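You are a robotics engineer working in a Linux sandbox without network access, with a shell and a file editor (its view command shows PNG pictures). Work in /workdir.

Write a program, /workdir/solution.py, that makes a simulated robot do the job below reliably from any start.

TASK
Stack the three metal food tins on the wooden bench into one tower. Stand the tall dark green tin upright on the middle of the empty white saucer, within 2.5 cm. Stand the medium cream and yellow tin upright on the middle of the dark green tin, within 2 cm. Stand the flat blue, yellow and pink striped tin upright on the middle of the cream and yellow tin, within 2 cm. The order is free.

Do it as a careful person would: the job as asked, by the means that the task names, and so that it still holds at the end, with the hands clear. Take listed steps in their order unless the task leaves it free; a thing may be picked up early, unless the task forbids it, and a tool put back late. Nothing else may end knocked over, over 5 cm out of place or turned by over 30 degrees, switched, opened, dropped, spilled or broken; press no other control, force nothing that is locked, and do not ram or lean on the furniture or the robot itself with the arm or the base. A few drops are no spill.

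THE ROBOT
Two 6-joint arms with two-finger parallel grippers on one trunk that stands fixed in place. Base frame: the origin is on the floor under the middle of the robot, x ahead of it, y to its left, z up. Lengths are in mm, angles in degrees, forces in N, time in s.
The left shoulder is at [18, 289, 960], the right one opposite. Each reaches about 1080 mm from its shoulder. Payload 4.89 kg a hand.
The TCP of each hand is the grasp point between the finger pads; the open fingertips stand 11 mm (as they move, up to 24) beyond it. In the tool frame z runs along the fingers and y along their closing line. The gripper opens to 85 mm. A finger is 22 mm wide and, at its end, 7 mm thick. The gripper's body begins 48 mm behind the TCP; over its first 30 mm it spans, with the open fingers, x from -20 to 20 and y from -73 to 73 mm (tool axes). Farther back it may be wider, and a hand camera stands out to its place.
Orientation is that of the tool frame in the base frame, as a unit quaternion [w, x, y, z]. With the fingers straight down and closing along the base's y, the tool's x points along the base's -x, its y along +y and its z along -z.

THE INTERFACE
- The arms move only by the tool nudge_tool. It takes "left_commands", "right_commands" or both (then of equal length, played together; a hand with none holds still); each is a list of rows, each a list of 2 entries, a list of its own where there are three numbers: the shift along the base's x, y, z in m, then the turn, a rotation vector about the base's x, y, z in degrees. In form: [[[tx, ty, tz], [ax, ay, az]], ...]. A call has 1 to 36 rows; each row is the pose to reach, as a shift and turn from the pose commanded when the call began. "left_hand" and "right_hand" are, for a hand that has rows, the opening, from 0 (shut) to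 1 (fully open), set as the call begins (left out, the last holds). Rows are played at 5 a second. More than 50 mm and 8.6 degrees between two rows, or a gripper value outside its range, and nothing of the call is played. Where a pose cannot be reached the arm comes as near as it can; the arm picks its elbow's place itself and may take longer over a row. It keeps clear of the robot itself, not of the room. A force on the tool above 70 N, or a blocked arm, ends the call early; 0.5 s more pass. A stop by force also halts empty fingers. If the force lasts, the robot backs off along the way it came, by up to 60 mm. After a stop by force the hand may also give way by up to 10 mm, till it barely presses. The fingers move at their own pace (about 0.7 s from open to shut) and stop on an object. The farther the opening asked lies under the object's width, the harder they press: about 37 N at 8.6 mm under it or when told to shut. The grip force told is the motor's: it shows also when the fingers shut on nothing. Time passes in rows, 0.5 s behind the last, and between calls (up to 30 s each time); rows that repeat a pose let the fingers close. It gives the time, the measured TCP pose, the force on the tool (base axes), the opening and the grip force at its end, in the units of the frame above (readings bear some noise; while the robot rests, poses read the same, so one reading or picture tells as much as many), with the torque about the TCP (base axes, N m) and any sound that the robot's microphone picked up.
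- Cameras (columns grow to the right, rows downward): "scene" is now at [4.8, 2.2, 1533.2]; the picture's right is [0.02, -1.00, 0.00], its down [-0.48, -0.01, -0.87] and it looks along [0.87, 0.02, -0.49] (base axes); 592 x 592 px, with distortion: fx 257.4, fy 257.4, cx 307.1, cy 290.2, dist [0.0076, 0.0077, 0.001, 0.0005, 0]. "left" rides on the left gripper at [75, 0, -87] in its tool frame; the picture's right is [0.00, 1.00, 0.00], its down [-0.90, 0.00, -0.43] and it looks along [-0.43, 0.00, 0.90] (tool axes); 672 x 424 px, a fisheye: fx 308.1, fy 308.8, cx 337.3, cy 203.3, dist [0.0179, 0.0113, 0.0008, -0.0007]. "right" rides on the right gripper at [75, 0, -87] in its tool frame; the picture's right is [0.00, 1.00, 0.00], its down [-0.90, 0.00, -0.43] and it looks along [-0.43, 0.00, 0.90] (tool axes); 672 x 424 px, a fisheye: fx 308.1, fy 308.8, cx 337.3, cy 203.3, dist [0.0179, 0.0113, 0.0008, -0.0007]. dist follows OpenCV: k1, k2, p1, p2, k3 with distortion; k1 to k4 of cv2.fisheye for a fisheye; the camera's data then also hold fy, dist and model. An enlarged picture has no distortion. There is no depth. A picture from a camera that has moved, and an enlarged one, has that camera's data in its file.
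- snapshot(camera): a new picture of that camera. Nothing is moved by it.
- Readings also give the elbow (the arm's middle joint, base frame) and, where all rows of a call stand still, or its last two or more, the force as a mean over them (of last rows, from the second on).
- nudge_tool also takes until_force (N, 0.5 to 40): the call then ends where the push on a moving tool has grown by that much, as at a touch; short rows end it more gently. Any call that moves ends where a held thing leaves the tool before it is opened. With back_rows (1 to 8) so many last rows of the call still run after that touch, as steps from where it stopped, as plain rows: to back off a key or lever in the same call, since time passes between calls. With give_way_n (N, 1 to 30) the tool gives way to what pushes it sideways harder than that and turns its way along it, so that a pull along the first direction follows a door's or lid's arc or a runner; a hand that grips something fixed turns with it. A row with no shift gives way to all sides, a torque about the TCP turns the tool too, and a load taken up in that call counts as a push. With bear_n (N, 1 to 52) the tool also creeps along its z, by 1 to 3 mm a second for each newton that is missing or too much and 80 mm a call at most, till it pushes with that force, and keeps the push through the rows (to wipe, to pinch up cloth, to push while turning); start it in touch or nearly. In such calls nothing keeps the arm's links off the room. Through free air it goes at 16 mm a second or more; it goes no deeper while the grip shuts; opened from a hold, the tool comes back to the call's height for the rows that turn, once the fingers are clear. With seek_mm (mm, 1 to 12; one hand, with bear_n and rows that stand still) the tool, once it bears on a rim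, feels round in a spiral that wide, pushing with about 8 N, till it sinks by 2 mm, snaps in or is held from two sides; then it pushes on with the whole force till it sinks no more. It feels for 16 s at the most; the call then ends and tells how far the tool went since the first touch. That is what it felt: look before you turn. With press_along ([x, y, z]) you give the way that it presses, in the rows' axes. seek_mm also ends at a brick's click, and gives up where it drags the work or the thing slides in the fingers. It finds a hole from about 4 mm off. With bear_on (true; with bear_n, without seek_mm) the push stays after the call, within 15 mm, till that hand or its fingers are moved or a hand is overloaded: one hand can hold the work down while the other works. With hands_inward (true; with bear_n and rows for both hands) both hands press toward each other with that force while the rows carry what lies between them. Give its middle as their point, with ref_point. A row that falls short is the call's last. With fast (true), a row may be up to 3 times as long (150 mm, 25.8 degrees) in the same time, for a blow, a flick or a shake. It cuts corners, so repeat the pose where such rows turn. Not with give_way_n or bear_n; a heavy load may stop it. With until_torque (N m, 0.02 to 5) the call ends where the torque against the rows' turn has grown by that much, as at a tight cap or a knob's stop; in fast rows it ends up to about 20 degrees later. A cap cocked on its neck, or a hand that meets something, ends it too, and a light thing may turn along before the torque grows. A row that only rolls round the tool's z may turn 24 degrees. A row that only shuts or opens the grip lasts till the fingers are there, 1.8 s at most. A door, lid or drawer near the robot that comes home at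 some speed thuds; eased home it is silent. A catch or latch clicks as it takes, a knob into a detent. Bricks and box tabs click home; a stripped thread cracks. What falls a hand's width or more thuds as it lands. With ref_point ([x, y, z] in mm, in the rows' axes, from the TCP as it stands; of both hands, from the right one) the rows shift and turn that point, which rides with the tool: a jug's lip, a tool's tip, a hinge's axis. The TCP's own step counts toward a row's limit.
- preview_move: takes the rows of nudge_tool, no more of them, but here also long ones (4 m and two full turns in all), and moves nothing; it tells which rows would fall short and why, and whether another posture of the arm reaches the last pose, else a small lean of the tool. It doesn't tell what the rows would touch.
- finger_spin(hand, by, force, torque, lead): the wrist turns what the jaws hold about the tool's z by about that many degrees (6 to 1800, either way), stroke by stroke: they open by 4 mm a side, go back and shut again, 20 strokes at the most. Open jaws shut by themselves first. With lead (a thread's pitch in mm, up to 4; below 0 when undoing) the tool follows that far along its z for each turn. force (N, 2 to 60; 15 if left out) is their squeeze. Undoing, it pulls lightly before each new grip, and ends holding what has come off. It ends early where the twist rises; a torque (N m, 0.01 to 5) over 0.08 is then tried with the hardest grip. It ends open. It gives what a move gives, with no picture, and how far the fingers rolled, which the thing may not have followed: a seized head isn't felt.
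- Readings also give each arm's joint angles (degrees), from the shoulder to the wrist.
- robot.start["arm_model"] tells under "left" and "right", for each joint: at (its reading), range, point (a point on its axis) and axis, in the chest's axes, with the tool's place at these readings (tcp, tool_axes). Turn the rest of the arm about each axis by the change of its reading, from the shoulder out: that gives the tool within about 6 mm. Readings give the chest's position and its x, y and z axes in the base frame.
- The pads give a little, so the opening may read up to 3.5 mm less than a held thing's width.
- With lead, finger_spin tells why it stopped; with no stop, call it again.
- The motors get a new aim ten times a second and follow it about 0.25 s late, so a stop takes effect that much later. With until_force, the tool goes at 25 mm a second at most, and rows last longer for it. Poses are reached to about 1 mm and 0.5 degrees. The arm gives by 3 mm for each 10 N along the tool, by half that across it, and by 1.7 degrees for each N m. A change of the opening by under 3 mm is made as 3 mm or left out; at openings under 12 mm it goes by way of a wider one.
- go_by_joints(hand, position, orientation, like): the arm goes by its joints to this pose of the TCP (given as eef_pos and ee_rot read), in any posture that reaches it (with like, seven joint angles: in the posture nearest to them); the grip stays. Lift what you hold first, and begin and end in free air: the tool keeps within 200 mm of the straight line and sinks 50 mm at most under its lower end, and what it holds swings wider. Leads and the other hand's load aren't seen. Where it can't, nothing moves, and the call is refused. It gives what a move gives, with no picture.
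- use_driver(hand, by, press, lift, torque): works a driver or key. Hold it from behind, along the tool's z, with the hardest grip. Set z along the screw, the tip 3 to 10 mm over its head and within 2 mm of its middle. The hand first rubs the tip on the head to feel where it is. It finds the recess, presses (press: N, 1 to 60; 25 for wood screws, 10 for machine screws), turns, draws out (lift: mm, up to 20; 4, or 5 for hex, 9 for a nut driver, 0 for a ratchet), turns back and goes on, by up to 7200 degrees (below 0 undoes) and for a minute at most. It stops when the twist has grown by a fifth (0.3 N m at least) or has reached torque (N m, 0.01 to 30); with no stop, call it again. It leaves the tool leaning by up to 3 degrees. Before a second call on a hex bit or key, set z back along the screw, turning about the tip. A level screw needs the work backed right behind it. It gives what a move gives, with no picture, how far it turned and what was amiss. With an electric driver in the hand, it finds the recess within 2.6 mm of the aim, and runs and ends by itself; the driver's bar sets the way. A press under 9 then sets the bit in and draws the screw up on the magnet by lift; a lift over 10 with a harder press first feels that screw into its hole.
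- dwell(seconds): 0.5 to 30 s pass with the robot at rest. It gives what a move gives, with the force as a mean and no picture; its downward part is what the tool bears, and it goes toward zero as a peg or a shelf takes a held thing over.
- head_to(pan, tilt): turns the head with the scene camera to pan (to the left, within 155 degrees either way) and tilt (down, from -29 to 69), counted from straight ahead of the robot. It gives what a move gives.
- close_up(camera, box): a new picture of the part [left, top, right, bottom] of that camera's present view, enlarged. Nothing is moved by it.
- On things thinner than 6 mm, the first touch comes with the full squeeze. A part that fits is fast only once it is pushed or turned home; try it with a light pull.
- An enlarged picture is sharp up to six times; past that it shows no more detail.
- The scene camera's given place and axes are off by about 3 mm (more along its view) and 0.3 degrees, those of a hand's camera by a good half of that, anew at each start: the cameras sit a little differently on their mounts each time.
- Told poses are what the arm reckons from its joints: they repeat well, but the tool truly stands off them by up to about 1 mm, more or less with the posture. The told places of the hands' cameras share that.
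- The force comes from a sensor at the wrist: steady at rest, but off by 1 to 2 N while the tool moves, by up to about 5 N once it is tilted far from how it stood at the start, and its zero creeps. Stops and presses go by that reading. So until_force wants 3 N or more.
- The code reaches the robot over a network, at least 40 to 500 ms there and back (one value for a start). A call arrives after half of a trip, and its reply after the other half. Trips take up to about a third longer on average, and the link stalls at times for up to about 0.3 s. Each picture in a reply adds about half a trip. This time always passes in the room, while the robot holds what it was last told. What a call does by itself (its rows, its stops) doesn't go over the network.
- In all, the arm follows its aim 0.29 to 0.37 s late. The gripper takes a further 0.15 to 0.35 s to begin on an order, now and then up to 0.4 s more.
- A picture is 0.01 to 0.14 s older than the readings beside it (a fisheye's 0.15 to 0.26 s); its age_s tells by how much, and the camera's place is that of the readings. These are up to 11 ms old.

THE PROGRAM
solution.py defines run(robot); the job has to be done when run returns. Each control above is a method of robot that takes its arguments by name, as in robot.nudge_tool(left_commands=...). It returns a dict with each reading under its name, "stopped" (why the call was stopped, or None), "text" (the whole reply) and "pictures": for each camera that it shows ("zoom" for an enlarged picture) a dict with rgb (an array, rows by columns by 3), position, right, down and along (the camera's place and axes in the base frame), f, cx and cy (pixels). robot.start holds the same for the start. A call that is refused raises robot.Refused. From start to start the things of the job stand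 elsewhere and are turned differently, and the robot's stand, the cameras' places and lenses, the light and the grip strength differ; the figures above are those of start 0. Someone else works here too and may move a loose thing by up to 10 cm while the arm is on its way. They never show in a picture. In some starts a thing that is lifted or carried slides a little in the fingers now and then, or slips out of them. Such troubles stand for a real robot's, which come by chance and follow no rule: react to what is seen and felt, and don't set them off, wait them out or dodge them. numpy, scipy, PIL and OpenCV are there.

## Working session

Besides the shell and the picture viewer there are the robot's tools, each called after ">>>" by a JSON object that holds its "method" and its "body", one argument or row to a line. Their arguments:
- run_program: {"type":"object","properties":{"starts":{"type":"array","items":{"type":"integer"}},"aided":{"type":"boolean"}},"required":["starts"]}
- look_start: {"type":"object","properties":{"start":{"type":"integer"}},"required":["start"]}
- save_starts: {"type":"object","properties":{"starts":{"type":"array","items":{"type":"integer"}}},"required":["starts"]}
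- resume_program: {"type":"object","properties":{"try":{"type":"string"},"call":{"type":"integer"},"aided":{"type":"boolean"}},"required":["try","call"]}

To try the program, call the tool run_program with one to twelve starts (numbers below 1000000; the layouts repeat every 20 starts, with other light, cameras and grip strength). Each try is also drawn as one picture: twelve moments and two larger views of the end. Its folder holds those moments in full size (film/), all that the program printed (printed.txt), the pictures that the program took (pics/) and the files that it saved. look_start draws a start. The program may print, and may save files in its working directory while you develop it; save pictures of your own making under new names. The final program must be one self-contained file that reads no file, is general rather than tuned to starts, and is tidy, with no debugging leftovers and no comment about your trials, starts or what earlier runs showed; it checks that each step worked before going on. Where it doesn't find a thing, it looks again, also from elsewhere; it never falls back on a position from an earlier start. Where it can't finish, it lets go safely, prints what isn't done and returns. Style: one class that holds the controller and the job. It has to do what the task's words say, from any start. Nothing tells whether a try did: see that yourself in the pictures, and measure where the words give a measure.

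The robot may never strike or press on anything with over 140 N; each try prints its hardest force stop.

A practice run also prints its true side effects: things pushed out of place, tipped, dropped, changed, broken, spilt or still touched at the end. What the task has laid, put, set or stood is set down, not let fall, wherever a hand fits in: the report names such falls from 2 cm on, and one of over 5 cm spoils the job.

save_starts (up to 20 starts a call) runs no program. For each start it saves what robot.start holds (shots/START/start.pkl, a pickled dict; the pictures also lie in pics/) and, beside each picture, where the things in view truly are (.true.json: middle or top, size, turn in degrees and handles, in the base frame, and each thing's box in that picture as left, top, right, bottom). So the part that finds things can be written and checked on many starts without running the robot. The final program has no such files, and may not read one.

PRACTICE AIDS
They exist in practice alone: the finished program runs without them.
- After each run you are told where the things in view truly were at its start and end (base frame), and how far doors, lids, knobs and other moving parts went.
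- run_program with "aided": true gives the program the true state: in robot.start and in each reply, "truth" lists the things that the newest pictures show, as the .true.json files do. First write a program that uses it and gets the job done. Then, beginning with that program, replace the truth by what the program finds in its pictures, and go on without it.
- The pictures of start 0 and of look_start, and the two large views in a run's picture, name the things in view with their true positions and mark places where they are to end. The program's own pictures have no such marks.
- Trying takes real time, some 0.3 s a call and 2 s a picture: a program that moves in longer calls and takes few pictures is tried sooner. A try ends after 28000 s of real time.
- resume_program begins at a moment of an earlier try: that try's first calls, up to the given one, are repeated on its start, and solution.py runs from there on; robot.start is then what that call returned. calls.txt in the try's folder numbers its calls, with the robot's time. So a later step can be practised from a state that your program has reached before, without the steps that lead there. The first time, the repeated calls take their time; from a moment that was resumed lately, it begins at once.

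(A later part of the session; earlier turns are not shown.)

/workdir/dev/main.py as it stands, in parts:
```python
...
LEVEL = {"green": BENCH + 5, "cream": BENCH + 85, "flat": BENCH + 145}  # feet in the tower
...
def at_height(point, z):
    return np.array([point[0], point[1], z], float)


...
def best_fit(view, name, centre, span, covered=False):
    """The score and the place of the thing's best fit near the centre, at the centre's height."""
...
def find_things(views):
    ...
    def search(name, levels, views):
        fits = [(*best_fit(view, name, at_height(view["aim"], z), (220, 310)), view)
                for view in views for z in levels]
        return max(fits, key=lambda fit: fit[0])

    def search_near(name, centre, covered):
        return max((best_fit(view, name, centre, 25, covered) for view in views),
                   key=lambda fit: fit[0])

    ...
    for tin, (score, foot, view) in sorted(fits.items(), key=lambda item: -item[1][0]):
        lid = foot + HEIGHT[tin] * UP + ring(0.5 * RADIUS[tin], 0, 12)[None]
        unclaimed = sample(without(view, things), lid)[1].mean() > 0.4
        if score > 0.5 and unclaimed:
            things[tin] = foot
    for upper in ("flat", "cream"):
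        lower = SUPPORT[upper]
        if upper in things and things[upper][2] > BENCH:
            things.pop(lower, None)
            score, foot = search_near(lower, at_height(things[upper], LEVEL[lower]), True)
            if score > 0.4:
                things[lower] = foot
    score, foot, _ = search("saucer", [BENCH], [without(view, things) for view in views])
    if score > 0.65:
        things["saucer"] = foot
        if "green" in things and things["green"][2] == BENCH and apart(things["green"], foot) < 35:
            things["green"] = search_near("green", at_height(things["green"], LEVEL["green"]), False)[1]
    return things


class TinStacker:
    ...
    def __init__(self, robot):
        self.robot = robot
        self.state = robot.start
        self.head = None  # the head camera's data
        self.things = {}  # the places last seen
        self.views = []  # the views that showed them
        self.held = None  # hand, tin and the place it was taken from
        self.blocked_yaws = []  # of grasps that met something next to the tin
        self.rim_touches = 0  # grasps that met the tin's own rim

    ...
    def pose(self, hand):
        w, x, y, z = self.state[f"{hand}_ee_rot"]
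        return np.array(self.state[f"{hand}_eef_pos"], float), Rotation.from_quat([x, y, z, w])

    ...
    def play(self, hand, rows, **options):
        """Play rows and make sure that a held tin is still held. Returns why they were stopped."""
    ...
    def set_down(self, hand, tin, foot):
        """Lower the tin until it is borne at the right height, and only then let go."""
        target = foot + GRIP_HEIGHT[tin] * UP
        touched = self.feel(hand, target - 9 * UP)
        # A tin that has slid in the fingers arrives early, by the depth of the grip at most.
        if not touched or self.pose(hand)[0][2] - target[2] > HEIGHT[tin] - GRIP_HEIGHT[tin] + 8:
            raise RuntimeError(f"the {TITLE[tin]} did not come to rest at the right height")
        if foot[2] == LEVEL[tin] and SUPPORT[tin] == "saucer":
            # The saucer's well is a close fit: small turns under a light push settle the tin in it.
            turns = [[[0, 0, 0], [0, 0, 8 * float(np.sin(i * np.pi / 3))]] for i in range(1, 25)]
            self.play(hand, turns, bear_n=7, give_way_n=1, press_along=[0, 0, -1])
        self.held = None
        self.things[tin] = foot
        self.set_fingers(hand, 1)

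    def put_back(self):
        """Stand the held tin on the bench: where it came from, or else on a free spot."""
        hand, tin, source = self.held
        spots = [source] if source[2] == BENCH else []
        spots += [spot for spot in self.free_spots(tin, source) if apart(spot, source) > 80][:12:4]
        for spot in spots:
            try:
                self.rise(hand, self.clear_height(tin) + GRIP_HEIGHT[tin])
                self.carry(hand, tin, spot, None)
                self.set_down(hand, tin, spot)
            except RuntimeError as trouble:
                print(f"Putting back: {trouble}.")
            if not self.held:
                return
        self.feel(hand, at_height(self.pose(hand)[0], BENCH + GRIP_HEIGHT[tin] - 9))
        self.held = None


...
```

```bash
cd /workdir; for d in runs/011_*; do echo $d; grep -A3 "SET green" $d/log.txt | cut -c1-170 | grep -v "n=4"; grep "SURVEY \(saucer\|green\)" $d/log.txt | tail -2; done
```

```text
runs/011_start135
SET green [669.0, 78.5, 885.0]
  41.0 play right n=32 [669.3, 78.2, 947.1] err 13.1 w 74.0 f [0.2, -0.4, -2.7] ['until_force'] green stopped in row 30 (right hand): the force on the tool changed by as 
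  46.6 play right n=24 [668.6, 76.5, 943.1] err 4.4 w 74.0 f [-0.2, 0.6, 2.5] ['bear_n', 'give_way_n', 'press_along'] green  
SURVEY saucer open 0.79 0.52 [660.0, 76.0, 880.0]
SURVEY green covered 0.60 0.34 [664.5, 77.5, 885.0]
runs/011_start136
SET green [623.0, 55.0, 885.0]
  40.0 play right n=32 [623.1, 55.3, 948.0] err 14.0 w 73.9 f [-0.1, 1.3, -0.3] ['until_force'] green stopped in row 30 (right hand): the force on the tool changed by as 
  45.9 play right n=24 [624.2, 56.5, 943.9] err 4.4 w 73.9 f [1.3, -0.5, 2.2] ['bear_n', 'give_way_n', 'press_along'] green  
SURVEY saucer open 0.79 0.51 [621.0, 55.5, 880.0]
SURVEY green covered 0.54 0.34 [625.0, 56.5, 885.0]
runs/011_start137
SET green [681.5, 47.5, 885.0]
  60.9 play right n=32 [681.6, 47.6, 946.0] err 12.0 w 73.9 f [-0.3, -0.5, -2.2] ['until_force'] green stopped in row 30 (right hand): the force on the tool changed by as
  66.7 play right n=24 [680.8, 47.4, 942.6] err 3.5 w 73.9 f [-1.0, -0.7, 4.2] ['bear_n', 'give_way_n', 'press_along'] green  
SURVEY saucer open 0.79 0.54 [679.0, 45.0, 880.0]
SURVEY green covered 0.59 0.32 [682.0, 45.0, 885.0]
runs/011_start138
SET green [665.0, 150.5, 885.0]
  40.6 play right n=32 [665.3, 150.6, 946.0] err 12.0 w 74.0 f [-0.8, -0.8, -0.9] ['until_force'] green stopped in row 31 (right hand): the force on the tool changed by a
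  46.2 play right n=24 [664.6, 150.1, 942.7] err 3.4 w 74.0 f [-0.8, 0.8, 2.2] ['bear_n', 'give_way_n', 'press_along'] green  
SURVEY saucer open 0.68 0.22 [662.0, 152.5, 880.0]
SURVEY green covered 0.57 0.49 [654.0, 126.5, 885.0]
runs/011_start139
SET green [635.0, 100.0, 885.0]
  38.0 play right n=32 [635.5, 100.5, 946.1] err 12.1 w 73.1 f [0.0, 0.2, -2.5] ['until_force'] green stopped in row 31 (right hand): the force on the tool changed by as 
  43.5 play right n=24 [635.9, 101.0, 941.5] err 4.6 w 73.1 f [-0.2, 0.1, 5.1] ['bear_n', 'give_way_n', 'press_along'] green  
SURVEY saucer open 0.80 0.56 [631.5, 96.0, 880.0]
SURVEY green covered 0.55 0.33 [635.5, 98.5, 885.0]
runs/011_start140
SET green [738.5, 19.5, 885.0]
  37.6 play right n=32 [738.8, 19.5, 946.1] err 12.1 w 73.9 f [-0.2, -0.9, -1.4] ['until_force'] green stopped in row 31 (right hand): the force on the tool changed by as
  43.1 play right n=24 [736.9, 19.2, 943.0] err 3.6 w 73.9 f [0.1, 1.2, 2.5] ['bear_n', 'give_way_n', 'press_along'] green  
SURVEY saucer open 0.78 0.54 [728.5, 21.5, 880.0]
SURVEY green covered 0.60 0.34 [732.5, 22.0, 885.0]
runs/011_start141
SET green [629.5, 17.0, 885.0]
  72.5 play right n=32 [629.9, 17.7, 949.0] err 15.0 w 73.3 f [-0.2, 0.5, -2.1] ['until_force'] green stopped in row 30 (right hand): the force on the tool changed by as 
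  78.2 play right n=24 [629.2, 18.9, 944.9] err 4.3 w 73.3 f [-0.5, -1.0, 4.8] ['bear_n', 'give_way_n', 'press_along'] green  
SURVEY saucer open 0.81 0.51 [616.5, 20.0, 880.0]
SURVEY green covered 0.58 0.33 [619.5, 20.5, 885.0]
runs/011_start142
SET green [632.5, -27.5, 885.0]
  71.3 play right n=32 [633.2, -27.2, 946.4] err 12.4 w 74.0 f [1.0, 0.7, -2.0] ['until_force'] green stopped in row 31 (right hand): the force on the tool changed by as 
  77.1 play right n=24 [635.2, -28.0, 943.8] err 3.4 w 74.0 f [-1.2, -1.4, -0.2] ['bear_n', 'give_way_n', 'press_along'] green  
SURVEY saucer open 0.79 0.67 [638.0, -28.5, 880.0]
SURVEY green covered 0.56 0.35 [640.0, -28.5, 885.0]
runs/011_start143
SET green [671.0, 156.5, 885.0]
  85.5 play right n=32 [671.1, 157.1, 949.5] err 15.5 w 73.2 f [0.3, 1.3, -1.7] ['until_force'] green stopped in row 30 (right hand): the force on the tool changed by as 
  91.1 play right n=24 [671.0, 158.6, 945.1] err 4.6 w 73.2 f [-0.4, -0.4, 2.8] ['bear_n', 'give_way_n', 'press_along'] green  
SURVEY saucer open 0.81 0.25 [668.5, 154.0, 880.0]
SURVEY green covered 0.65 0.23 [672.5, 157.0, 885.0]
runs/011_start144
SET green [665.0, 35.0, 885.0]
  57.3 play right n=32 [664.7, 35.5, 946.8] err 12.8 w 74.1 f [-0.2, 0.2, -1.2] ['until_force'] green stopped in row 31 (right hand): the force on the tool changed by as 
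  63.0 play right n=24 [664.8, 36.3, 943.1] err 3.8 w 74.1 f [0.4, -0.3, 3.4] ['bear_n', 'give_way_n', 'press_along'] green  
SURVEY saucer open 0.81 0.56 [658.0, 35.0, 880.0]
SURVEY green covered 0.56 0.34 [661.0, 35.5, 885.0]
runs/011_start145
SET green [668.5, 185.0, 885.0]
  62.2 play right n=32 [668.6, 184.9, 950.3] err 16.3 w 74.1 f [-0.4, -1.5, -1.0] ['until_force'] green stopped in row 30 (right hand): the force on the tool changed by a
  67.9 play right n=24 [668.6, 184.4, 946.3] err 4.0 w 74.1 f [0.9, 0.7, 2.4] ['bear_n', 'give_way_n', 'press_along'] green  
SURVEY saucer open 0.79 0.23 [664.5, 179.5, 880.0]
SURVEY green covered 0.58 0.22 [665.5, 180.5, 885.0]
runs/011_start146
SET green [640.0, 57.0, 885.0]
  43.1 play right n=32 [640.9, 57.0, 947.0] err 13.0 w 73.6 f [0.2, -0.1, -1.6] ['until_force'] green stopped in row 31 (right hand): the force on the tool changed by as 
  48.8 play right n=24 [641.8, 54.6, 945.1] err 3.2 w 73.6 f [0.8, 0.6, 2.7] ['bear_n', 'give_way_n', 'press_along'] green  
SURVEY saucer open 0.82 0.50 [632.0, 47.0, 880.0]
SURVEY green covered 0.61 0.34 [639.0, 47.0, 885.0]
```

```bash
cd /workdir/dev; python3 - <<'E'
s=open('main.py').read()
old=s[s.index("            things.pop(lower, None)\n"):s.index("    score, foot, _ = search(\"saucer\"")]
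new='''            # A covered tin shows only its label, so it counts as displaced on plain evidence only.
            under = at_height(things[upper], LEVEL[lower])
            centred, displaced = (search_near(lower, under, span, True) for span in (0, 25))
            score, things[lower] = displaced if displaced[0] > centred[0] + 0.04 else centred
            if score < 0.4:
                del things[lower]
'''
s=s.replace(old,new)
s=s.replace('''    def search_near(name, centre, covered):
        return max((best_fit(view, name, centre, 25, covered) for view in views),''','''    def search_near(name, centre, span, covered=False):
        return max((best_fit(view, name, centre, span, covered) for view in views),''')
s=s.replace('''at_height(things["green"], LEVEL["green"]), False)[1]''','''at_height(things["green"], LEVEL["green"]), 10)[1]''')
old=s[s.index("            # The saucer's well is a close fit"):s.index("        self.held = None\n        self.things[tin] = foot")]
s=s.replace(old,"            self.settle(hand)\n")
s=s.replace('''    def put_back(self):''','''    def settle(self, hand):
        """The saucer's well is a close fit: small turns under a light push sink the tin into it."""
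        touch_height = self.pose(hand)[0][2]
        for swing in (8, -8):
            turns = [[[0, 0, 0], [0, 0, swing * float(np.sin(i * np.pi / 3))]] for i in range(1, 25)]
            self.play(hand, turns, bear_n=7, give_way_n=1, press_along=[0, 0, -1])
            if self.pose(hand)[0][2] < touch_height - 2.5:
                return

    def put_back(self):''')
open('main.py','w').write(s)
E
diff v1_solution.py main.py; cat main.py logsuffix.py > ../solution.py
```

```text
61a62,66
> def outline(name):
>     """Points just round the foot and the top of a thing."""
>     return np.concatenate([ring(RADIUS[name] + 1, z, 24) for z in (0, HEIGHT[name])])
> 
> 
128,129c133
<         points = np.concatenate([ring(RADIUS[name] + 1, z, 32) for z in (0, HEIGHT[name])])
<         hull = cv2.convexHull(np.round(project(view, points + foot)).astype(np.int32))
---
>         hull = cv2.convexHull(np.round(project(view, foot + outline(name))).astype(np.int32))
206c210,212
<     return np.exp(np.average(logs, axis=0, weights=[cue[0] for cue in cues]))
---
>     pixels = project(view, feet + outline(name)[::3])
>     in_frame = ((pixels >= 0) & (pixels < view["rgb"].shape[1::-1])).all(-1).mean(1)
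>     return in_frame * np.exp(np.average(logs, axis=0, weights=[cue[0] for cue in cues]))
232,233c238,239
<     def search_near(name, centre, covered):
<         return max((best_fit(view, name, centre, 25, covered) for view in views),
---
>     def search_near(name, centre, span, covered=False):
>         return max((best_fit(view, name, centre, span, covered) for view in views),
247,250c253,258
<             things.pop(lower, None)
<             score, foot = search_near(lower, at_height(things[upper], LEVEL[lower]), True)
<             if score > 0.4:
<                 things[lower] = foot
---
>             # A covered tin shows only its label, so it counts as displaced on plain evidence only.
>             under = at_height(things[upper], LEVEL[lower])
>             centred, displaced = (search_near(lower, under, span, True) for span in (0, 25))
>             score, things[lower] = displaced if displaced[0] > centred[0] + 0.04 else centred
>             if score < 0.4:
>                 del things[lower]
255c263
<             things["green"] = search_near("green", at_height(things["green"], LEVEL["green"]), False)[1]
---
>             things["green"] = search_near("green", at_height(things["green"], LEVEL["green"]), 10)[1]
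568,570c576
<             # The saucer's well is a close fit: small turns under a light push settle the tin in it.
<             turns = [[[0, 0, 0], [0, 0, 8 * float(np.sin(i * np.pi / 3))]] for i in range(1, 25)]
<             self.play(hand, turns, bear_n=7, give_way_n=1, press_along=[0, 0, -1])
---
>             self.settle(hand)
573a580,588
> 
>     def settle(self, hand):
>         """The saucer's well is a close fit: small turns under a light push sink the tin into it."""
>         touch_height = self.pose(hand)[0][2]
>         for swing in (8, -8):
>             turns = [[[0, 0, 0], [0, 0, swing * float(np.sin(i * np.pi / 3))]] for i in range(1, 25)]
>             self.play(hand, turns, bear_n=7, give_way_n=1, press_along=[0, 0, -1])
>             if self.pose(hand)[0][2] < touch_height - 2.5:
>                 return
```

>>> {"method": "run_program", "body": {
  "starts": [138,146,147,148,149,150,151,152,153,154,155,156]
}}

```text
start 138: the program ran to its end; ended at 132 s after 71 calls; force stops 0; side effects: none; picture: runs/012_start138/film.png
truly, at the start (base frame, mm): tin of red peppers middle [632.0, -274.0, 920.0], turned -161.0 degrees; saucer middle [666.0, 151.0, 888.0], turned -16.0 degrees; tin of sweetcorn middle [628.0, -54.0, 910.0], turned 34.0 degrees; tin of tuna middle [620.0, 290.0, 898.0], turned -19.0 degrees; bunch of grapes middle [790.0, -266.0, 907.0], turned 180.0 degrees; bunch of grapes middle [790.0, -341.0, 907.0], turned 180.0 degrees; grape dish middle [790.0, -303.0, 891.0], turned 180.0 degrees; small glass middle [760.0, -473.0, 925.0], turned 180.0 degrees; dry crust middle [771.0, -63.0, 898.0], turned -180.0 degrees; dry crust middle [810.0, -87.0, 897.0], turned -179.0 degrees; crust dish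 middle [800.0, -63.0, 889.0], turned 180.0 degrees; lid of the almonds jar middle [800.0, 247.0, 994.0], turned -90.0 degrees; dry crust middle [816.0, -37.0, 898.0], turned -180.0 degrees; grape press ram middle [1020.0, -400.0, 1133.0], slid to -0.0 (shut 0.0, open 62.0); jar of almonds middle [800.0, 247.0, 939.0], turned -90.0 degrees; crumb dish middle [800.0, 87.0, 903.0], turned 180.0 degrees
truly, at the end (base frame, mm): tin of red peppers middle [664.0, 150.0, 925.0], turned -131.0 degrees; saucer middle [664.0, 150.0, 888.0], turned -16.0 degrees; tin of sweetcorn middle [665.0, 149.0, 995.0], turned 34.0 degrees; tin of tuna middle [666.0, 150.0, 1043.0], turned -18.0 degrees; bottle of cultured milk cap middle [770.0, 570.0, 1073.0], turned -90.0 degrees
truly, parts that move: grape press ram slides from 0 (shut) to 62 (open) mm: -0 at the start, -0 to -0 on the way, -0 at the end; bread grater crank turns from 0 (shut) to 360 (open) degrees: 0 at the start, 0 to 0 on the way, 0 at the end; almond mill crank turns from 0 (shut) to 360 (open) degrees: 0 at the start, 0 to 0 on the way, 0 at the end; yoghurt maker start button slides from 0 (shut) to 3 (open) mm: -0 at the start, -0 to -0 on the way, -0 at the end
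The green tin stands on the saucer, 5 mm off its middle.
The cream tin stands on the green tin, 1 mm off its middle.
The striped tin stands on the cream tin, 2 mm off its middle.

start 146: the program ran to its end; ended at 169 s after 81 calls; force stops 0; side effects: none; picture: runs/012_start146/film.png
truly, at the start (base frame, mm): tin of red peppers middle [632.0, -263.0, 920.0], turned 76.0 degrees; saucer middle [641.0, 55.0, 888.0], turned 64.0 degrees; tin of sweetcorn middle [616.0, -122.0, 910.0], turned -177.0 degrees; tin of tuna middle [637.0, 255.0, 898.0], turned -30.0 degrees; lid of the almonds jar middle [800.0, 119.0, 994.0], turned -90.0 degrees; jar of almonds middle [800.0, 119.0, 939.0], turned -90.0 degrees; bunch of grapes middle [790.0, -394.0, 907.0], turned 180.0 degrees; dry crust middle [771.0, -191.0, 898.0], turned -180.0 degrees; crumb dish middle [800.0, -41.0, 903.0], turned 180.0 degrees; almond dish middle [800.0, 259.0, 903.0], turned 180.0 degrees; dry crust middle [810.0, -215.0, 897.0], turned -179.0 degrees; grape dish middle [790.0, -431.0, 891.0], turned 180.0 degrees; bunch of grapes middle [790.0, -469.0, 907.0], turned 180.0 degrees; crust dish middle [800.0, -191.0, 889.0], turned 180.0 degrees; dry crust middle [816.0, -165.0, 898.0], turned -180.0 degrees; small glass middle [760.0, -601.0, 925.0], turned 180.0 degrees
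truly, at the end (base frame, mm): tin of red peppers middle [640.0, 56.0, 925.0], turned 78.0 degrees; saucer middle [640.0, 56.0, 888.0], turned 67.0 degrees; tin of sweetcorn middle [640.0, 60.0, 995.0], turned -171.0 degrees; tin of tuna middle [640.0, 59.0, 1043.0], turned -33.0 degrees; bottle of cultured milk cap middle [770.0, 520.0, 1073.0], turned -90.0 degrees
truly, parts that move: bread grater crank turns from 0 (shut) to 360 (open) degrees: 0 at the start, 0 to 0 on the way, 0 at the end; yoghurt maker start button slides from 0 (shut) to 3 (open) mm: -0 at the start, -0 to -0 on the way, -0 at the end; almond mill crank turns from 0 (shut) to 360 (open) degrees: 0 at the start, 0 to 0 on the way, 0 at the end
Trying again: the striped tin is no longer where it was.
The green tin stands on the saucer, 4 mm off its middle.
The cream tin stands on the green tin, 5 mm off its middle.
The striped tin stands on the cream tin, 2 mm off its middle.

start 147: the program ran to its end; ended at 123 s after 71 calls; force stops 0; side effects: none; picture: runs/012_start147/film.png
truly, at the start (base frame, mm): tin of red peppers middle [646.0, -258.0, 920.0], turned -85.0 degrees; saucer middle [666.0, 124.0, 888.0], turned 94.0 degrees; tin of sweetcorn middle [634.0, -7.0, 910.0], turned -132.0 degrees; tin of tuna middle [623.0, 316.0, 898.0], turned 90.0 degrees; lid of the almonds jar middle [800.0, 266.0, 994.0], turned -90.0 degrees; jar of almonds middle [800.0, 266.0, 939.0], turned -90.0 degrees; bunch of grapes middle [790.0, -247.0, 907.0], turned 180.0 degrees; bunch of grapes middle [790.0, -322.0, 907.0], turned 180.0 degrees; grape dish middle [790.0, -284.0, 891.0], turned 180.0 degrees; small glass middle [760.0, -454.0, 925.0],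 turned 180.0 degrees; crumb dish middle [800.0, 106.0, 903.0], turned 180.0 degrees; dry crust middle [771.0, -44.0, 898.0], turned -180.0 degrees; dry crust middle [810.0, -68.0, 897.0], turned -179.0 degrees; almond dish middle [800.0, 406.0, 903.0], turned 180.0 degrees; crust dish middle [800.0, -44.0, 889.0], turned 180.0 degrees
truly, at the end (base frame, mm): tin of red peppers middle [667.0, 122.0, 925.0], turned -84.0 degrees; saucer middle [667.0, 122.0, 888.0], turned 86.0 degrees; tin of sweetcorn middle [666.0, 121.0, 995.0], turned -149.0 degrees; tin of tuna middle [666.0, 125.0, 1043.0], turned 89.0 degrees; bottle of cultured milk cap middle [770.0, 570.0, 1073.0], turned -90.0 degrees
truly, parts that move: bread grater crank turns from 0 (shut) to 360 (open) degrees: 0 at the start, 0 to 0 on the way, 0 at the end; grape press ram slides from 0 (shut) to 62 (open) mm: -0 at the start, -0 to -0 on the way, -0 at the end; almond mill crank turns from 0 (shut) to 360 (open) degrees: 0 at the start, 0 to 0 on the way, 0 at the end; yoghurt maker start button slides from 0 (shut) to 3 (open) mm: -0 at the start, -0 to -0 on the way, -0 at the end
The green tin stands on the saucer, 5 mm off its middle.
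The cream tin stands on the green tin, 3 mm off its middle.
The striped tin stands on the cream tin, 4 mm off its middle.

start 148: the program ran to its end; ended at 165 s after 86 calls; force stops 0; side effects: none; picture: runs/012_start148/film.png
truly, at the start (base frame, mm): tin of red peppers middle [643.0, -273.0, 920.0], turned 115.0 degrees; saucer middle [670.0, -37.0, 888.0], turned 180.0 degrees; tin of sweetcorn middle [649.0, -158.0, 910.0], turned 124.0 degrees; tin of tuna middle [641.0, 137.0, 898.0], turned -34.0 degrees
truly, at the end (base frame, mm): tin of red peppers middle [670.0, -38.0, 925.0], turned 116.0 degrees; saucer middle [670.0, -38.0, 888.0], turned 177.0 degrees; tin of sweetcorn middle [670.0, -39.0, 995.0], turned 125.0 degrees; tin of tuna middle [670.0, -40.0, 1043.0], turned -33.0 degrees; bottle of cultured milk cap middle [770.0, 470.0, 1073.0], turned -90.0 degrees
truly, parts that move: bread grater crank turns from 0 (shut) to 360 (open) degrees: 0 at the start, 0 to 0 on the way, 0 at the end; almond mill crank turns from 0 (shut) to 360 (open) degrees: 0 at the start, 0 to 0 on the way, 0 at the end
Trying again: the cream tin slipped out of the fingers.
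The green tin stands on the saucer, 4 mm off its middle.
The cream tin stands on the green tin, 2 mm off its middle.
The striped tin stands on the cream tin, 2 mm off its middle.

start 149: the program ran to its end; ended at 140 s after 72 calls; force stops 0; side effects: none; picture: runs/012_start149/film.png
truly, at the start (base frame, mm): tin of red peppers middle [687.0, -421.0, 920.0], turned 168.0 degrees; saucer middle [720.0, 135.0, 888.0], turned -180.0 degrees; tin of sweetcorn middle [687.0, -69.0, 910.0], turned -67.0 degrees; tin of tuna middle [688.0, 435.0, 898.0], turned 5.0 degrees; bunch of grapes middle [840.0, -372.0, 907.0], turned 180.0 degrees; bunch of grapes middle [840.0, -297.0, 907.0], turned 180.0 degrees; small glass middle [810.0, -505.0, 925.0], turned -180.0 degrees; grape dish middle [840.0, -335.0, 891.0], turned 180.0 degrees
truly, at the end (base frame, mm): tin of red peppers middle [718.0, 135.0, 925.0], turned -161.0 degrees; saucer middle [718.0, 135.0, 888.0], turned -167.0 degrees; tin of sweetcorn middle [718.0, 132.0, 995.0], turned -67.0 degrees; tin of tuna middle [719.0, 134.0, 1043.0], turned 5.0 degrees
truly, parts that move: grape press ram slides from 0 (shut) to 62 (open) mm: -0 at the start, -0 to -0 on the way, -0 at the end; bread grater crank turns from 0 (shut) to 360 (open) degrees: 0 at the start, 0 to 0 on the way, 0 at the end; almond mill crank turns from 0 (shut) to 360 (open) degrees: 0 at the start, 0 to 0 on the way, 0 at the end; yoghurt maker start button slides from 0 (shut) to 3 (open) mm: -0 at the start, -0 to -0 on the way, -0 at the end
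The green tin stands on the saucer, 2 mm off its middle.
The cream tin stands on the green tin, 4 mm off its middle.
The striped tin stands on the cream tin, 3 mm off its middle.

start 150: the program ran to its end; ended at 195 s after 101 calls; force stops 0; side effects: none; picture: runs/012_start150/film.png
truly, at the start (base frame, mm): tin of red peppers middle [671.0, -284.0, 920.0], turned 135.0 degrees; saucer middle [720.0, 197.0, 888.0], turned 180.0 degrees; tin of sweetcorn middle [701.0, 24.0, 910.0], turned -55.0 degrees; tin of tuna middle [675.0, 551.0, 898.0], turned -84.0 degrees; lid of the almonds jar middle [850.0, 277.0, 994.0], turned -90.0 degrees; jar of almonds middle [850.0, 277.0, 939.0], turned -90.0 degrees; crumb dish middle [850.0, 117.0, 903.0], turned 180.0 degrees; bottle of cultured milk cap middle [820.0, 520.0, 1073.0], turned -90.0 degrees; almond dish middle [850.0, 417.0, 903.0], turned 180.0 degrees; bottle of cultured milk middle [820.0, 520.0, 979.0], turned -90.0 degrees; dry crust middle [821.0, -33.0, 898.0], turned -180.0 degrees; bunch of grapes middle [840.0, -236.0, 907.0], turned 180.0 degrees
truly, at the end (base frame, mm): tin of red peppers middle [721.0, 194.0, 925.0], turned 165.0 degrees; saucer middle [721.0, 194.0, 888.0], turned 172.0 degrees; tin of sweetcorn middle [722.0, 196.0, 995.0], turned -55.0 degrees; tin of tuna middle [722.0, 196.0, 1043.0], turned -83.0 degrees
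truly, parts that move: bread grater crank turns from 0 (shut) to 360 (open) degrees: 0 at the start, 0 to 0 on the way, 0 at the end; grape press ram slides from 0 (shut) to 62 (open) mm: -0 at the start, -0 to -0 on the way, -0 at the end; almond mill crank turns from 0 (shut) to 360 (open) degrees: 0 at the start, 0 to 0 on the way, 0 at the end; yoghurt maker start button slides from 0 (shut) to 3 (open) mm: -0 at the start, -0 to -0 on the way, -0 at the end
Trying again: the green tin slipped out of the fingers.
Trying again: the green tin slipped out of the fingers.
The green tin stands on the saucer, 3 mm off its middle.
The cream tin stands on the green tin, 3 mm off its middle.
The striped tin stands on the cream tin, 0 mm off its middle.

start 151: the program ran to its end; ended at 192 s after 86 calls; force stops 0; side effects: none; picture: runs/012_start151/film.png
truly, at the start (base frame, mm): tin of red peppers middle [690.0, -396.0, 920.0], turned 87.0 degrees; saucer middle [697.0, 43.0, 888.0], turned -35.0 degrees; tin of sweetcorn middle [686.0, -180.0, 910.0], turned -89.0 degrees; tin of tuna middle [663.0, 290.0, 898.0], turned 108.0 degrees; bunch of grapes middle [840.0, -389.0, 907.0], turned 180.0 degrees; bunch of grapes middle [840.0, -464.0, 907.0], turned 180.0 degrees; grape dish middle [840.0, -426.0, 891.0], turned 180.0 degrees; small glass middle [810.0, -596.0, 925.0], turned 180.0 degrees; dry crust middle [821.0, -186.0, 898.0], turned -180.0 degrees
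truly, at the end (base frame, mm): tin of red peppers middle [697.0, 42.0, 925.0], turned 82.0 degrees; saucer middle [697.0, 42.0, 888.0], turned -36.0 degrees; tin of sweetcorn middle [698.0, 40.0, 995.0], turned -89.0 degrees; tin of tuna middle [699.0, 42.0, 1043.0], turned 106.0 degrees
truly, parts that move: grape press ram slides from 0 (shut) to 62 (open) mm: -0 at the start, -0 to -0 on the way, -0 at the end; bread grater crank turns from 0 (shut) to 360 (open) degrees: 0 at the start, 0 to 0 on the way, 0 at the end; almond mill crank turns from 0 (shut) to 360 (open) degrees: 0 at the start, 0 to 0 on the way, 0 at the end; yoghurt maker start button slides from 0 (shut) to 3 (open) mm: -0 at the start, -0 to -0 on the way, -0 at the end
Trying again: the green tin slipped out of the fingers.
The green tin stands on the saucer, 2 mm off its middle.
The cream tin stands on the green tin, 2 mm off its middle.
The striped tin stands on the cream tin, 4 mm off its middle.

start 152: the program ran to its end; ended at 154 s after 81 calls; force stops 0; side effects: none; picture: runs/012_start152/film.png
truly, at the start (base frame, mm): tin of red peppers middle [673.0, -259.0, 920.0], turned -123.0 degrees; saucer middle [695.0, 107.0, 888.0], turned -22.0 degrees; tin of sweetcorn middle [665.0, -72.0, 910.0], turned 31.0 degrees; tin of tuna middle [676.0, 361.0, 898.0], turned 31.0 degrees; lid of the almonds jar middle [850.0, 204.0, 994.0], turned -90.0 degrees; bunch of grapes middle [840.0, -309.0, 907.0], turned 180.0 degrees; dry crust middle [821.0, -106.0, 898.0], turned -180.0 degrees; jar of almonds middle [850.0, 204.0, 939.0], turned -90.0 degrees; grape dish middle [840.0, -346.0, 891.0], turned 180.0 degrees; dry crust middle [860.0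, -130.0, 897.0], turned -179.0 degrees; bunch of grapes middle [840.0, -384.0, 907.0], turned 180.0 degrees; crust dish middle [850.0, -106.0, 889.0], turned 180.0 degrees; dry crust middle [866.0, -80.0, 898.0], turned -180.0 degrees; crumb dish middle [850.0, 44.0, 903.0], turned 180.0 degrees; small glass middle [810.0, -516.0, 925.0], turned 180.0 degrees; almond dish middle [850.0, 344.0, 903.0], turned 180.0 degrees
truly, at the end (base frame, mm): tin of red peppers middle [694.0, 104.0, 925.0], turned -123.0 degrees; saucer middle [694.0, 104.0, 888.0], turned -24.0 degrees; tin of sweetcorn middle [695.0, 104.0, 995.0], turned 31.0 degrees; tin of tuna middle [694.0, 106.0, 1043.0], turned 30.0 degrees
truly, parts that move: bread grater crank turns from 0 (shut) to 360 (open) degrees: 0 at the start, 0 to 0 on the way, 0 at the end; grape press ram slides from 0 (shut) to 62 (open) mm: -0 at the start, -0 to -0 on the way, -0 at the end; almond mill crank turns from 0 (shut) to 360 (open) degrees: 0 at the start, 0 to 0 on the way, 0 at the end; yoghurt maker start button slides from 0 (shut) to 3 (open) mm: -0 at the start, -0 to -0 on the way, -0 at the end
Trying again: the striped tin is no longer where it was.
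The green tin stands on the saucer, 5 mm off its middle.
The cream tin stands on the green tin, 3 mm off its middle.
The striped tin stands on the cream tin, 3 mm off its middle.

start 153: the program ran to its end; ended at 131 s after 72 calls; force stops 0; side effects: none; picture: runs/012_start153/film.png
truly, at the start (base frame, mm): tin of red peppers middle [682.0, -518.0, 920.0], turned 106.0 degrees; saucer middle [685.0, -1.0, 888.0], turned -11.0 degrees; tin of sweetcorn middle [719.0, -297.0, 910.0], turned -104.0 degrees; tin of tuna middle [747.0, 129.0, 898.0], turned -96.0 degrees; bunch of grapes middle [840.0, -405.0, 907.0], turned 180.0 degrees; bunch of grapes middle [840.0, -480.0, 907.0], turned 180.0 degrees; grape dish middle [840.0, -443.0, 891.0], turned 180.0 degrees; small glass middle [810.0, -613.0, 925.0], turned -180.0 degrees; clay wine jug middle [759.0, -720.0, 940.0], turned -180.0 degrees
truly, at the end (base frame, mm): tin of red peppers middle [686.0, -2.0, 925.0], turned 106.0 degrees; saucer middle [686.0, -2.0, 888.0], turned -12.0 degrees; tin of sweetcorn middle [687.0, -6.0, 995.0], turned -105.0 degrees; tin of tuna middle [687.0, -6.0, 1043.0], turned -96.0 degrees
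truly, parts that move: grape press ram slides from 0 (shut) to 62 (open) mm: -0 at the start, -0 to -0 on the way, -0 at the end; wine cask tap turns from 0 (shut) to 90 (open) degrees: 0 at the start, 0 to 0 on the way, 0 at the end; bread grater crank turns from 0 (shut) to 360 (open) degrees: 0 at the start, 0 to 0 on the way, 0 at the end; almond mill crank turns from 0 (shut) to 360 (open) degrees: 0 at the start, 0 to 0 on the way, 0 at the end
The green tin stands on the saucer, 4 mm off its middle.
The cream tin stands on the green tin, 3 mm off its middle.
The striped tin stands on the cream tin, 2 mm off its middle.

start 154: the program ran to its end; ended at 166 s after 81 calls; force stops 0; side effects: none; picture: runs/012_start154/film.png
truly, at the start (base frame, mm): tin of red peppers middle [621.0, -354.0, 920.0], turned 68.0 degrees; saucer middle [637.0, -54.0, 888.0], turned 77.0 degrees; tin of sweetcorn middle [661.0, -199.0, 910.0], turned 147.0 degrees; tin of tuna middle [637.0, 398.0, 898.0], turned -61.0 degrees; lid of the almonds jar middle [800.0, 90.0, 994.0], turned -90.0 degrees; dry crust middle [771.0, -220.0, 898.0], turned -180.0 degrees; dry crust middle [810.0, -243.0, 897.0], turned -179.0 degrees; crust dish middle [800.0, -220.0, 889.0], turned 180.0 degrees; jar of almonds middle [800.0, 90.0, 939.0], turned -90.0 degrees; bunch of grapes middle [790.0, -422.0, 907.0], turned 180.0 degrees; dry crust middle [816.0, -194.0, 898.0], turned -180.0 degrees; grape dish middle [790.0, -460.0, 891.0], turned 180.0 degrees; crumb dish middle [800.0, -70.0, 903.0], turned -180.0 degrees
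truly, at the end (base frame, mm): tin of red peppers middle [636.0, -55.0, 925.0], turned 97.0 degrees; saucer middle [636.0, -55.0, 888.0], turned 67.0 degrees; tin of sweetcorn middle [635.0, -56.0, 995.0], turned 147.0 degrees; tin of tuna middle [637.0, -56.0, 1043.0], turned -16.0 degrees; bottle of cultured milk cap middle [770.0, 520.0, 1073.0], turned -90.0 degrees
truly, parts that move: grape press ram slides from 0 (shut) to 62 (open) mm: -0 at the start, -0 to -0 on the way, -0 at the end; bread grater crank turns from 0 (shut) to 360 (open) degrees: 0 at the start, 0 to 0 on the way, 0 at the end; almond mill crank turns from 0 (shut) to 360 (open) degrees: 0 at the start, 0 to 0 on the way, 0 at the end; yoghurt maker start button slides from 0 (shut) to 3 (open) mm: -0 at the start, -0 to -0 on the way, -0 at the end
Trying again: the green tin is no longer where it was.
The green tin stands on the saucer, 4 mm off its middle.
The cream tin stands on the green tin, 3 mm off its middle.
The striped tin stands on the cream tin, 3 mm off its middle.

start 155: the program ran to its end; ended at 137 s after 71 calls; force stops 0; side effects: none; picture: runs/012_start155/film.png
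truly, at the start (base frame, mm): tin of red peppers middle [617.0, -353.0, 920.0], turned 162.0 degrees; saucer middle [670.0, 76.0, 888.0], turned -9.0 degrees; tin of sweetcorn middle [652.0, -58.0, 910.0], turned -3.0 degrees; tin of tuna middle [669.0, 242.0, 898.0], turned -121.0 degrees; small glass middle [760.0, -524.0, 925.0], turned -180.0 degrees; bunch of grapes middle [790.0, -391.0, 907.0], turned 180.0 degrees; bunch of grapes middle [790.0, -316.0, 907.0], turned 180.0 degrees; grape dish middle [790.0, -354.0, 891.0], turned 180.0 degrees; clay wine jug middle [709.0, -720.0, 940.0], turned -180.0 degrees; grape press ram middle [1020.0, -450.0, 1133.0], slid to -0.0 (shut 0.0, open 62.0); lid of the almonds jar middle [800.0, 196.0, 994.0], turned -90.0 degrees; dry crust middle [810.0, -137.0, 897.0], turned -179.0 degrees; dry crust middle [771.0, -114.0, 898.0], turned -180.0 degrees; crust dish middle [800.0, -114.0, 889.0], turned 180.0 degrees; jar of almonds middle [800.0, 196.0, 939.0], turned -90.0 degrees; dry crust middle [816.0, -88.0, 898.0], turned -180.0 degrees
truly, at the end (base frame, mm): tin of red peppers middle [671.0, 75.0, 925.0], turned 162.0 degrees; saucer middle [671.0, 75.0, 888.0], turned -11.0 degrees; tin of sweetcorn middle [670.0, 75.0, 995.0], turned -3.0 degrees; tin of tuna middle [669.0, 78.0, 1043.0], turned -120.0 degrees; bottle of cultured milk cap middle [770.0, 520.0, 1073.0], turned -90.0 degrees
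truly, parts that move: grape press ram slides from 0 (shut) to 62 (open) mm: -0 at the start, -0 to -0 on the way, -0 at the end; bread grater crank turns from 0 (shut) to 360 (open) degrees: 0 at the start, 0 to 0 on the way, 0 at the end; almond mill crank turns from 0 (shut) to 360 (open) degrees: 0 at the start, 0 to 0 on the way, 0 at the end; yoghurt maker start button slides from 0 (shut) to 3 (open) mm: -0 at the start, -0 to -0 on the way, -0 at the end
The green tin stands on the saucer, 4 mm off its middle.
The cream tin stands on the green tin, 0 mm off its middle.
The striped tin stands on the cream tin, 4 mm off its middle.

start 156: the program ran to its end; ended at 467 s after 266 calls; force stops 0; side effects: none; picture: runs/012_start156/film.png
truly, at the start (base frame, mm): tin of red peppers middle [614.0, -250.0, 920.0], turned 180.0 degrees; saucer middle [624.0, 59.0, 888.0], turned -87.0 degrees; tin of sweetcorn middle [623.0, -111.0, 910.0], turned -64.0 degrees; tin of tuna middle [621.0, 342.0, 898.0], turned 33.0 degrees; lid of the almonds jar middle [754.0, 150.0, 994.0], turned -90.0 degrees; jar of almonds middle [754.0, 150.0, 939.0], turned -90.0 degrees; almond dish middle [754.0, 290.0, 903.0], turned -180.0 degrees; bunch of grapes middle [744.0, -362.0, 907.0], turned 180.0 degrees; bunch of grapes middle [744.0, -437.0, 907.0], turned 180.0 degrees; grape dish middle [744.0, -400.0, 891.0], turned 180.0 degrees; bottle of cultured milk cap middle [770.0, 520.0, 1073.0], turned -90.0 degrees; small glass middle [714.0, -570.0, 925.0], turned -180.0 degrees; dry crust middle [725.0, -160.0, 898.0], turned -180.0 degrees; dry crust middle [764.0, -183.0, 897.0], turned -179.0 degrees; crumb dish middle [754.0,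 -10.0, 903.0], turned -180.0 degrees; crust dish middle [754.0, -160.0, 889.0], turned 180.0 degrees
truly, at the end (base frame, mm): tin of red peppers middle [625.0, 59.0, 925.0], turned 180.0 degrees; saucer middle [625.0, 59.0, 888.0], turned -83.0 degrees; tin of sweetcorn middle [627.0, 62.0, 995.0], turned -75.0 degrees; tin of tuna middle [628.0, 62.0, 1043.0], turned 33.0 degrees; bottle of cultured milk cap middle [770.0, 520.0, 1073.0], turned -90.0 degrees; small glass middle [714.0, -570.0, 925.0], turned -180.0 degrees
truly, parts that move: grape press ram slides from 0 (shut) to 62 (open) mm: -0 at the start, -0 to -0 on the way, -0 at the end; bread grater crank turns from 0 (shut) to 360 (open) degrees: 0 at the start, 0 to 0 on the way, 0 at the end; almond mill crank turns from 0 (shut) to 360 (open) degrees: 0 at the start, 0 to 0 on the way, 0 at the end; yoghurt maker start button slides from 0 (shut) to 3 (open) mm: -0 at the start, -0 to -0 on the way, -0 at the end
Trying again: the cream tin is no longer where it was.
Trying again: the cream tin slipped out of the fingers.
Trying again: the cream tin slipped out of the fingers.
Trying again: the fingers met something on their way round the cream tin.
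Trying again: the fingers met something on their way round the cream tin.
Trying again: the fingers met something on their way round the cream tin.
Trying again: the fingers met something on their way round the cream tin.
Trying again: the fingers met something on their way round the cream tin.
Trying again: the fingers met something on their way round the cream tin.
Trying again: the fingers met something on their way round the cream tin.
Trying again: the fingers met something on their way round the cream tin.
Trying again: the fingers met something on their way round the cream tin.
Trying again: the fingers met something on their way round the cream tin.
Trying again: the fingers met something on their way round the cream tin.
Trying again: the fingers met something on their way round the cream tin.
Trying again: the fingers met something on their way round the cream tin.
The green tin stands on the saucer, 4 mm off its middle.
The cream tin stands on the green tin, 3 mm off its middle.
The striped tin stands on the cream tin, 2 mm off its middle.
```

```bash
cd /workdir; grep -E "TAKE|SLIP|SURVEY cream|stopped|LOOK cream" runs/012_start156/log.txt | cut -c1-140 | sed -n 1,120p; ls runs/012_start156/pics | grep png | tr '\n' ' '
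```

```text
SURVEY cream open 0.71 0.52 [623.5, -110.5, 880.0]
TAKE right green 0 0 0.0
  37.2 play right n=32 [621.7, 59.2, 945.3] err 11.3 w 73.9 f [-0.7, 0.6, -2.1] ['until_force'] green stopped in row 31 (right hand): the fo
SURVEY cream open 0.73 0.51 [623.5, -110.5, 880.0]
TAKE right cream 0 0 0.0
LOOK cream tol30 0.71 3.0 True
LOOK cream tol12 0.31 32.7 False
SURVEY cream open 0.66 0.51 [662.5, -47.5, 880.0]
TAKE right cream -45 0 0.0
LOOK cream tol30 0.71 2.5 True
LOOK cream tol12 0.77 0.5 True
LOOK cream tol12 0.77 0.5 True
LOOK cream grip 0.78 0.5 True
  87.5 play right n=7 [660.3, -45.8, 1021.7] err 19.3 w 22.4 f [0.1, 0.0, -0.4] [] cream stopped in row 6 (right hand): the held thing left 
SLIP cream [0.0, 0.0, 104.0]
SURVEY cream open 0.65 0.51 [672.0, -37.5, 880.0]
TAKE right cream -30 0 0.6
LOOK cream tol30 0.68 2.7 True
LOOK cream tol12 0.75 0.5 True
LOOK cream tol12 0.75 0.5 True
LOOK cream grip 0.75 1.1 True
 113.7 play right n=7 [668.7, -35.7, 1036.5] err 4.5 w 52.8 f [-0.2, 0.5, -0.3] [] cream stopped in row 6 (right hand): the held thing left 
SLIP cream [-0.0, 0.0, 118.0]
SURVEY cream open 0.65 0.51 [672.5, -35.0, 880.0]
TAKE right cream -45 0 0.4
LOOK cream tol30 0.67 3.0 True
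LOOK cream tol12 0.76 1.1 True
LOOK cream tol12 0.76 0.0 True
 135.1 play right n=14 [670.4, -33.0, 934.9] err 16.9 w 85.6 f [0.2, -0.7, 1.7] ['until_force']  stopped in row 12 (right hand): the force o
SURVEY cream open 0.64 0.51 [672.0, -35.0, 880.0]
TAKE right cream -90 0 0.0
LOOK cream tol30 0.67 1.4 True
LOOK cream tol12 0.71 1.1 True
LOOK cream tol12 0.71 0.5 True
 155.9 play right n=14 [671.1, -32.9, 934.8] err 16.8 w 85.1 f [0.3, 0.3, 0.5] ['until_force']  stopped in row 12 (right hand): the force on
SURVEY cream open 0.64 0.51 [672.0, -35.0, 880.0]
TAKE right cream 90 0 0.3
LOOK cream tol30 0.65 2.5 True
LOOK cream tol12 0.67 0.5 True
LOOK cream tol12 0.67 0.0 True
 177.0 play right n=14 [669.9, -36.6, 934.6] err 16.6 w 85.6 f [-0.8, 0.3, 1.5] ['until_force']  stopped in row 12 (right hand): the force o
SURVEY cream open 0.64 0.51 [672.0, -35.0, 880.0]
TAKE right cream -45 0 0.2
LOOK cream tol30 0.69 2.7 True
LOOK cream tol12 0.75 0.5 True
LOOK cream tol12 0.76 0.0 True
 197.9 play right n=14 [669.9, -33.4, 934.8] err 16.8 w 85.6 f [-0.9, 0.0, 2.5] ['until_force']  stopped in row 12 (right hand): the force o
SURVEY cream open 0.64 0.51 [672.0, -35.0, 880.0]
TAKE right cream -90 0 0.0
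LOOK cream tol30 0.67 1.4 True
LOOK cream tol12 0.71 0.7 True
LOOK cream tol12 0.70 0.5 True
 219.2 play right n=15 [671.1, -33.7, 934.7] err 16.7 w 85.6 f [-0.9, 0.4, 1.0] ['until_force']  stopped in row 12 (right hand): the force o
SURVEY cream open 0.64 0.51 [672.0, -35.0, 880.0]
TAKE right cream 90 0 0.3
LOOK cream tol30 0.65 2.7 True
LOOK cream tol12 0.67 0.5 True
LOOK cream tol12 0.68 0.0 True
 240.5 play right n=15 [670.0, -36.6, 934.2] err 16.2 w 85.6 f [-0.5, 0.5, 1.6] ['until_force']  stopped in row 13 (right hand): the force o
SURVEY cream open 0.65 0.51 [672.0, -35.0, 880.0]
TAKE right cream -45 0 0.2
LOOK cream tol30 0.69 2.7 True
LOOK cream tol12 0.75 0.0 True
LOOK cream tol12 0.76 0.7 True
 261.4 play right n=14 [670.1, -33.0, 934.5] err 16.5 w 85.6 f [-0.8, 0.1, 2.2] ['until_force']  stopped in row 12 (right hand): the force o
SURVEY cream open 0.64 0.51 [672.0, -35.0, 880.0]
TAKE right cream -90 0 0.0
LOOK cream tol30 0.67 1.4 True
LOOK cream tol12 0.70 0.7 True
LOOK cream tol12 0.71 0.5 True
 282.5 play right n=14 [671.0, -33.6, 934.6] err 16.6 w 85.1 f [-0.7, 0.9, 1.8] ['until_force']  stopped in row 12 (right hand): the force o
SURVEY cream open 0.64 0.51 [672.0, -35.0, 880.0]
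TAKE right cream 90 0 0.3
LOOK cream tol30 0.66 2.9 True
LOOK cream tol12 0.68 0.0 True
LOOK cream tol12 0.68 0.5 True
 303.6 play right n=14 [669.4, -36.2, 934.6] err 16.6 w 85.6 f [-0.9, 0.1, 1.2] ['until_force']  stopped in row 12 (right hand): the force o
SURVEY cream open 0.64 0.51 [672.0, -35.0, 880.0]
TAKE right cream -45 0 0.2
LOOK cream tol30 0.70 2.5 True
LOOK cream tol12 0.75 0.5 True
LOOK cream tol12 0.76 0.0 True
 324.7 play right n=14 [670.4, -34.1, 934.6] err 16.6 w 85.6 f [0.4, -0.9, 1.8] ['until_force']  stopped in row 12 (right hand): the force o
SURVEY cream open 0.65 0.51 [672.0, -35.0, 880.0]
TAKE right cream -90 0 0.0
LOOK cream tol30 0.67 1.8 True
LOOK cream tol12 0.71 0.5 True
LOOK cream tol12 0.70 0.0 True
 345.9 play right n=15 [670.9, -33.2, 934.7] err 16.7 w 85.6 f [-0.6, 0.3, 1.8] ['until_force']  stopped in row 12 (right hand): the force o
SURVEY cream open 0.64 0.51 [672.0, -35.0, 880.0]
TAKE right cream 90 0 0.3
LOOK cream tol30 0.65 2.9 True
LOOK cream tol12 0.68 0.0 True
LOOK cream tol12 0.68 0.0 True
 367.2 play right n=14 [669.8, -36.4, 934.8] err 16.8 w 85.6 f [-0.5, 0.2, 1.1] ['until_force']  stopped in row 12 (right hand): the force o
SURVEY cream open 0.64 0.51 [672.0, -35.0, 880.0]
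TAKE right cream -45 0 0.2
LOOK cream tol30 0.70 2.1 True
LOOK cream tol12 0.75 1.0 True
LOOK cream tol12 0.76 0.0 True
 388.4 play right n=14 [670.4, -33.2, 934.4] err 16.4 w 85.6 f [-0.7, 0.2, 1.9] ['until_force']  stopped in row 12 (right hand): the force o
SURVEY cream open 0.65 0.51 [672.0, -35.0, 880.0]
TAKE right cream 45 30 30.1
LOOK cream tol30 0.73 4.3 True
LOOK cream tol12 0.72 0.5 True
LOOK cream tol12 0.69 1.4 True
LOOK cream grip 0.53 2.2 True
 421.6 play right n=13 [622.0, 59.4, 1003.4] err 9.4 w 65.6 f [-0.5, 1.2, -0.9] ['until_force'] cream stopped in row 12 (right hand): the fo
SURVEY cream open 0.69 0.48 [627.5, 61.5, 965.0]
TAKE left flat 0 0 0.0
LOOK cream beside 0.71 1.8 True
 459.5 play left n=13 [626.7, 62.6, 1048.4] err 9.4 w 68.0 f [0.3, 0.6, 0.1] ['until_force'] flat stopped in row 12 (left hand): the force o
SURVEY cream covered 0.61 0.41 [627.5, 62.0, 965.0]
000_left.png 000_right.png 000_scene.png 002_scene.png 006_zoom.png 007_zoom.png 008_zoom.png 011_right.png 013_right.png 016_right.png 020_right.png 024_right.png 026_zoom.png 035_zoom.png 036_zoom.png 037_zoom.png 040_right.png 042_right.png 046_zoom.png 047_zoom.png 048_zoom.png 051_right.png 053_right.png 056_right.png 060_right.png 065_zoom.png 066_zoom.png 067_zoom.png 070_right.png 072_right.png 074_right.png 078_right.png 083_zoom.png 084_zoom.png 085_zoom.png 088_right.png 090_right.png 092_right.png 097_zoom.png 098_zoom.png 099_zoom.png 102_right.png 104_right.png 106_right.png 111_zoom.png 112_zoom.png 113_zoom.png 116_right.png 118_right.png 120_right.png 125_zoom.png 126_zoom.png 127_zoom.png 130_right.png 132_right.png 134_right.png 139_zoom.png 140_zoom.png 141_zoom.png 144_right.png 146_right.png 148_right.png 153_zoom.png 154_zoom.png 155_zoom.png 157_right.png 159_right.png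 162_right.png 166_zoom.png 167_zoom.png 168_zoom.png 171_right.png 173_right.png 175_right.png 180_zoom.png 181_zoom.png 182_zoom.png 184_right.png 186_right.png 188_right.png 193_zoom.png 194_zoom.png 195_zoom.png 197_right.png 200_right.png 202_right.png 206_zoom.png 207_zoom.png 208_zoom.png 211_right.png 213_right.png 215_right.png 219_zoom.png 220_zoom.png 221_zoom.png 224_right.png 226_right.png 228_right.png 232_zoom.png 233_zoom.png 234_zoom.png 237_right.png 239_right.png 241_right.png 245_zoom.png 246_zoom.png 247_zoom.png 250_right.png 252_right.png 254_right.png 258_zoom.png 259_zoom.png 260_zoom.png 263_right.png 265_right.png 267_right.png 270_right.png 273_right.png 275_zoom.png 281_zoom.png 282_zoom.png 283_zoom.png 285_left.png 287_left.png 289_left.png 293_left.png 296_left.png 298_zoom.png 303_zoom.png 304_zoom.png 305_zoom.png 
```

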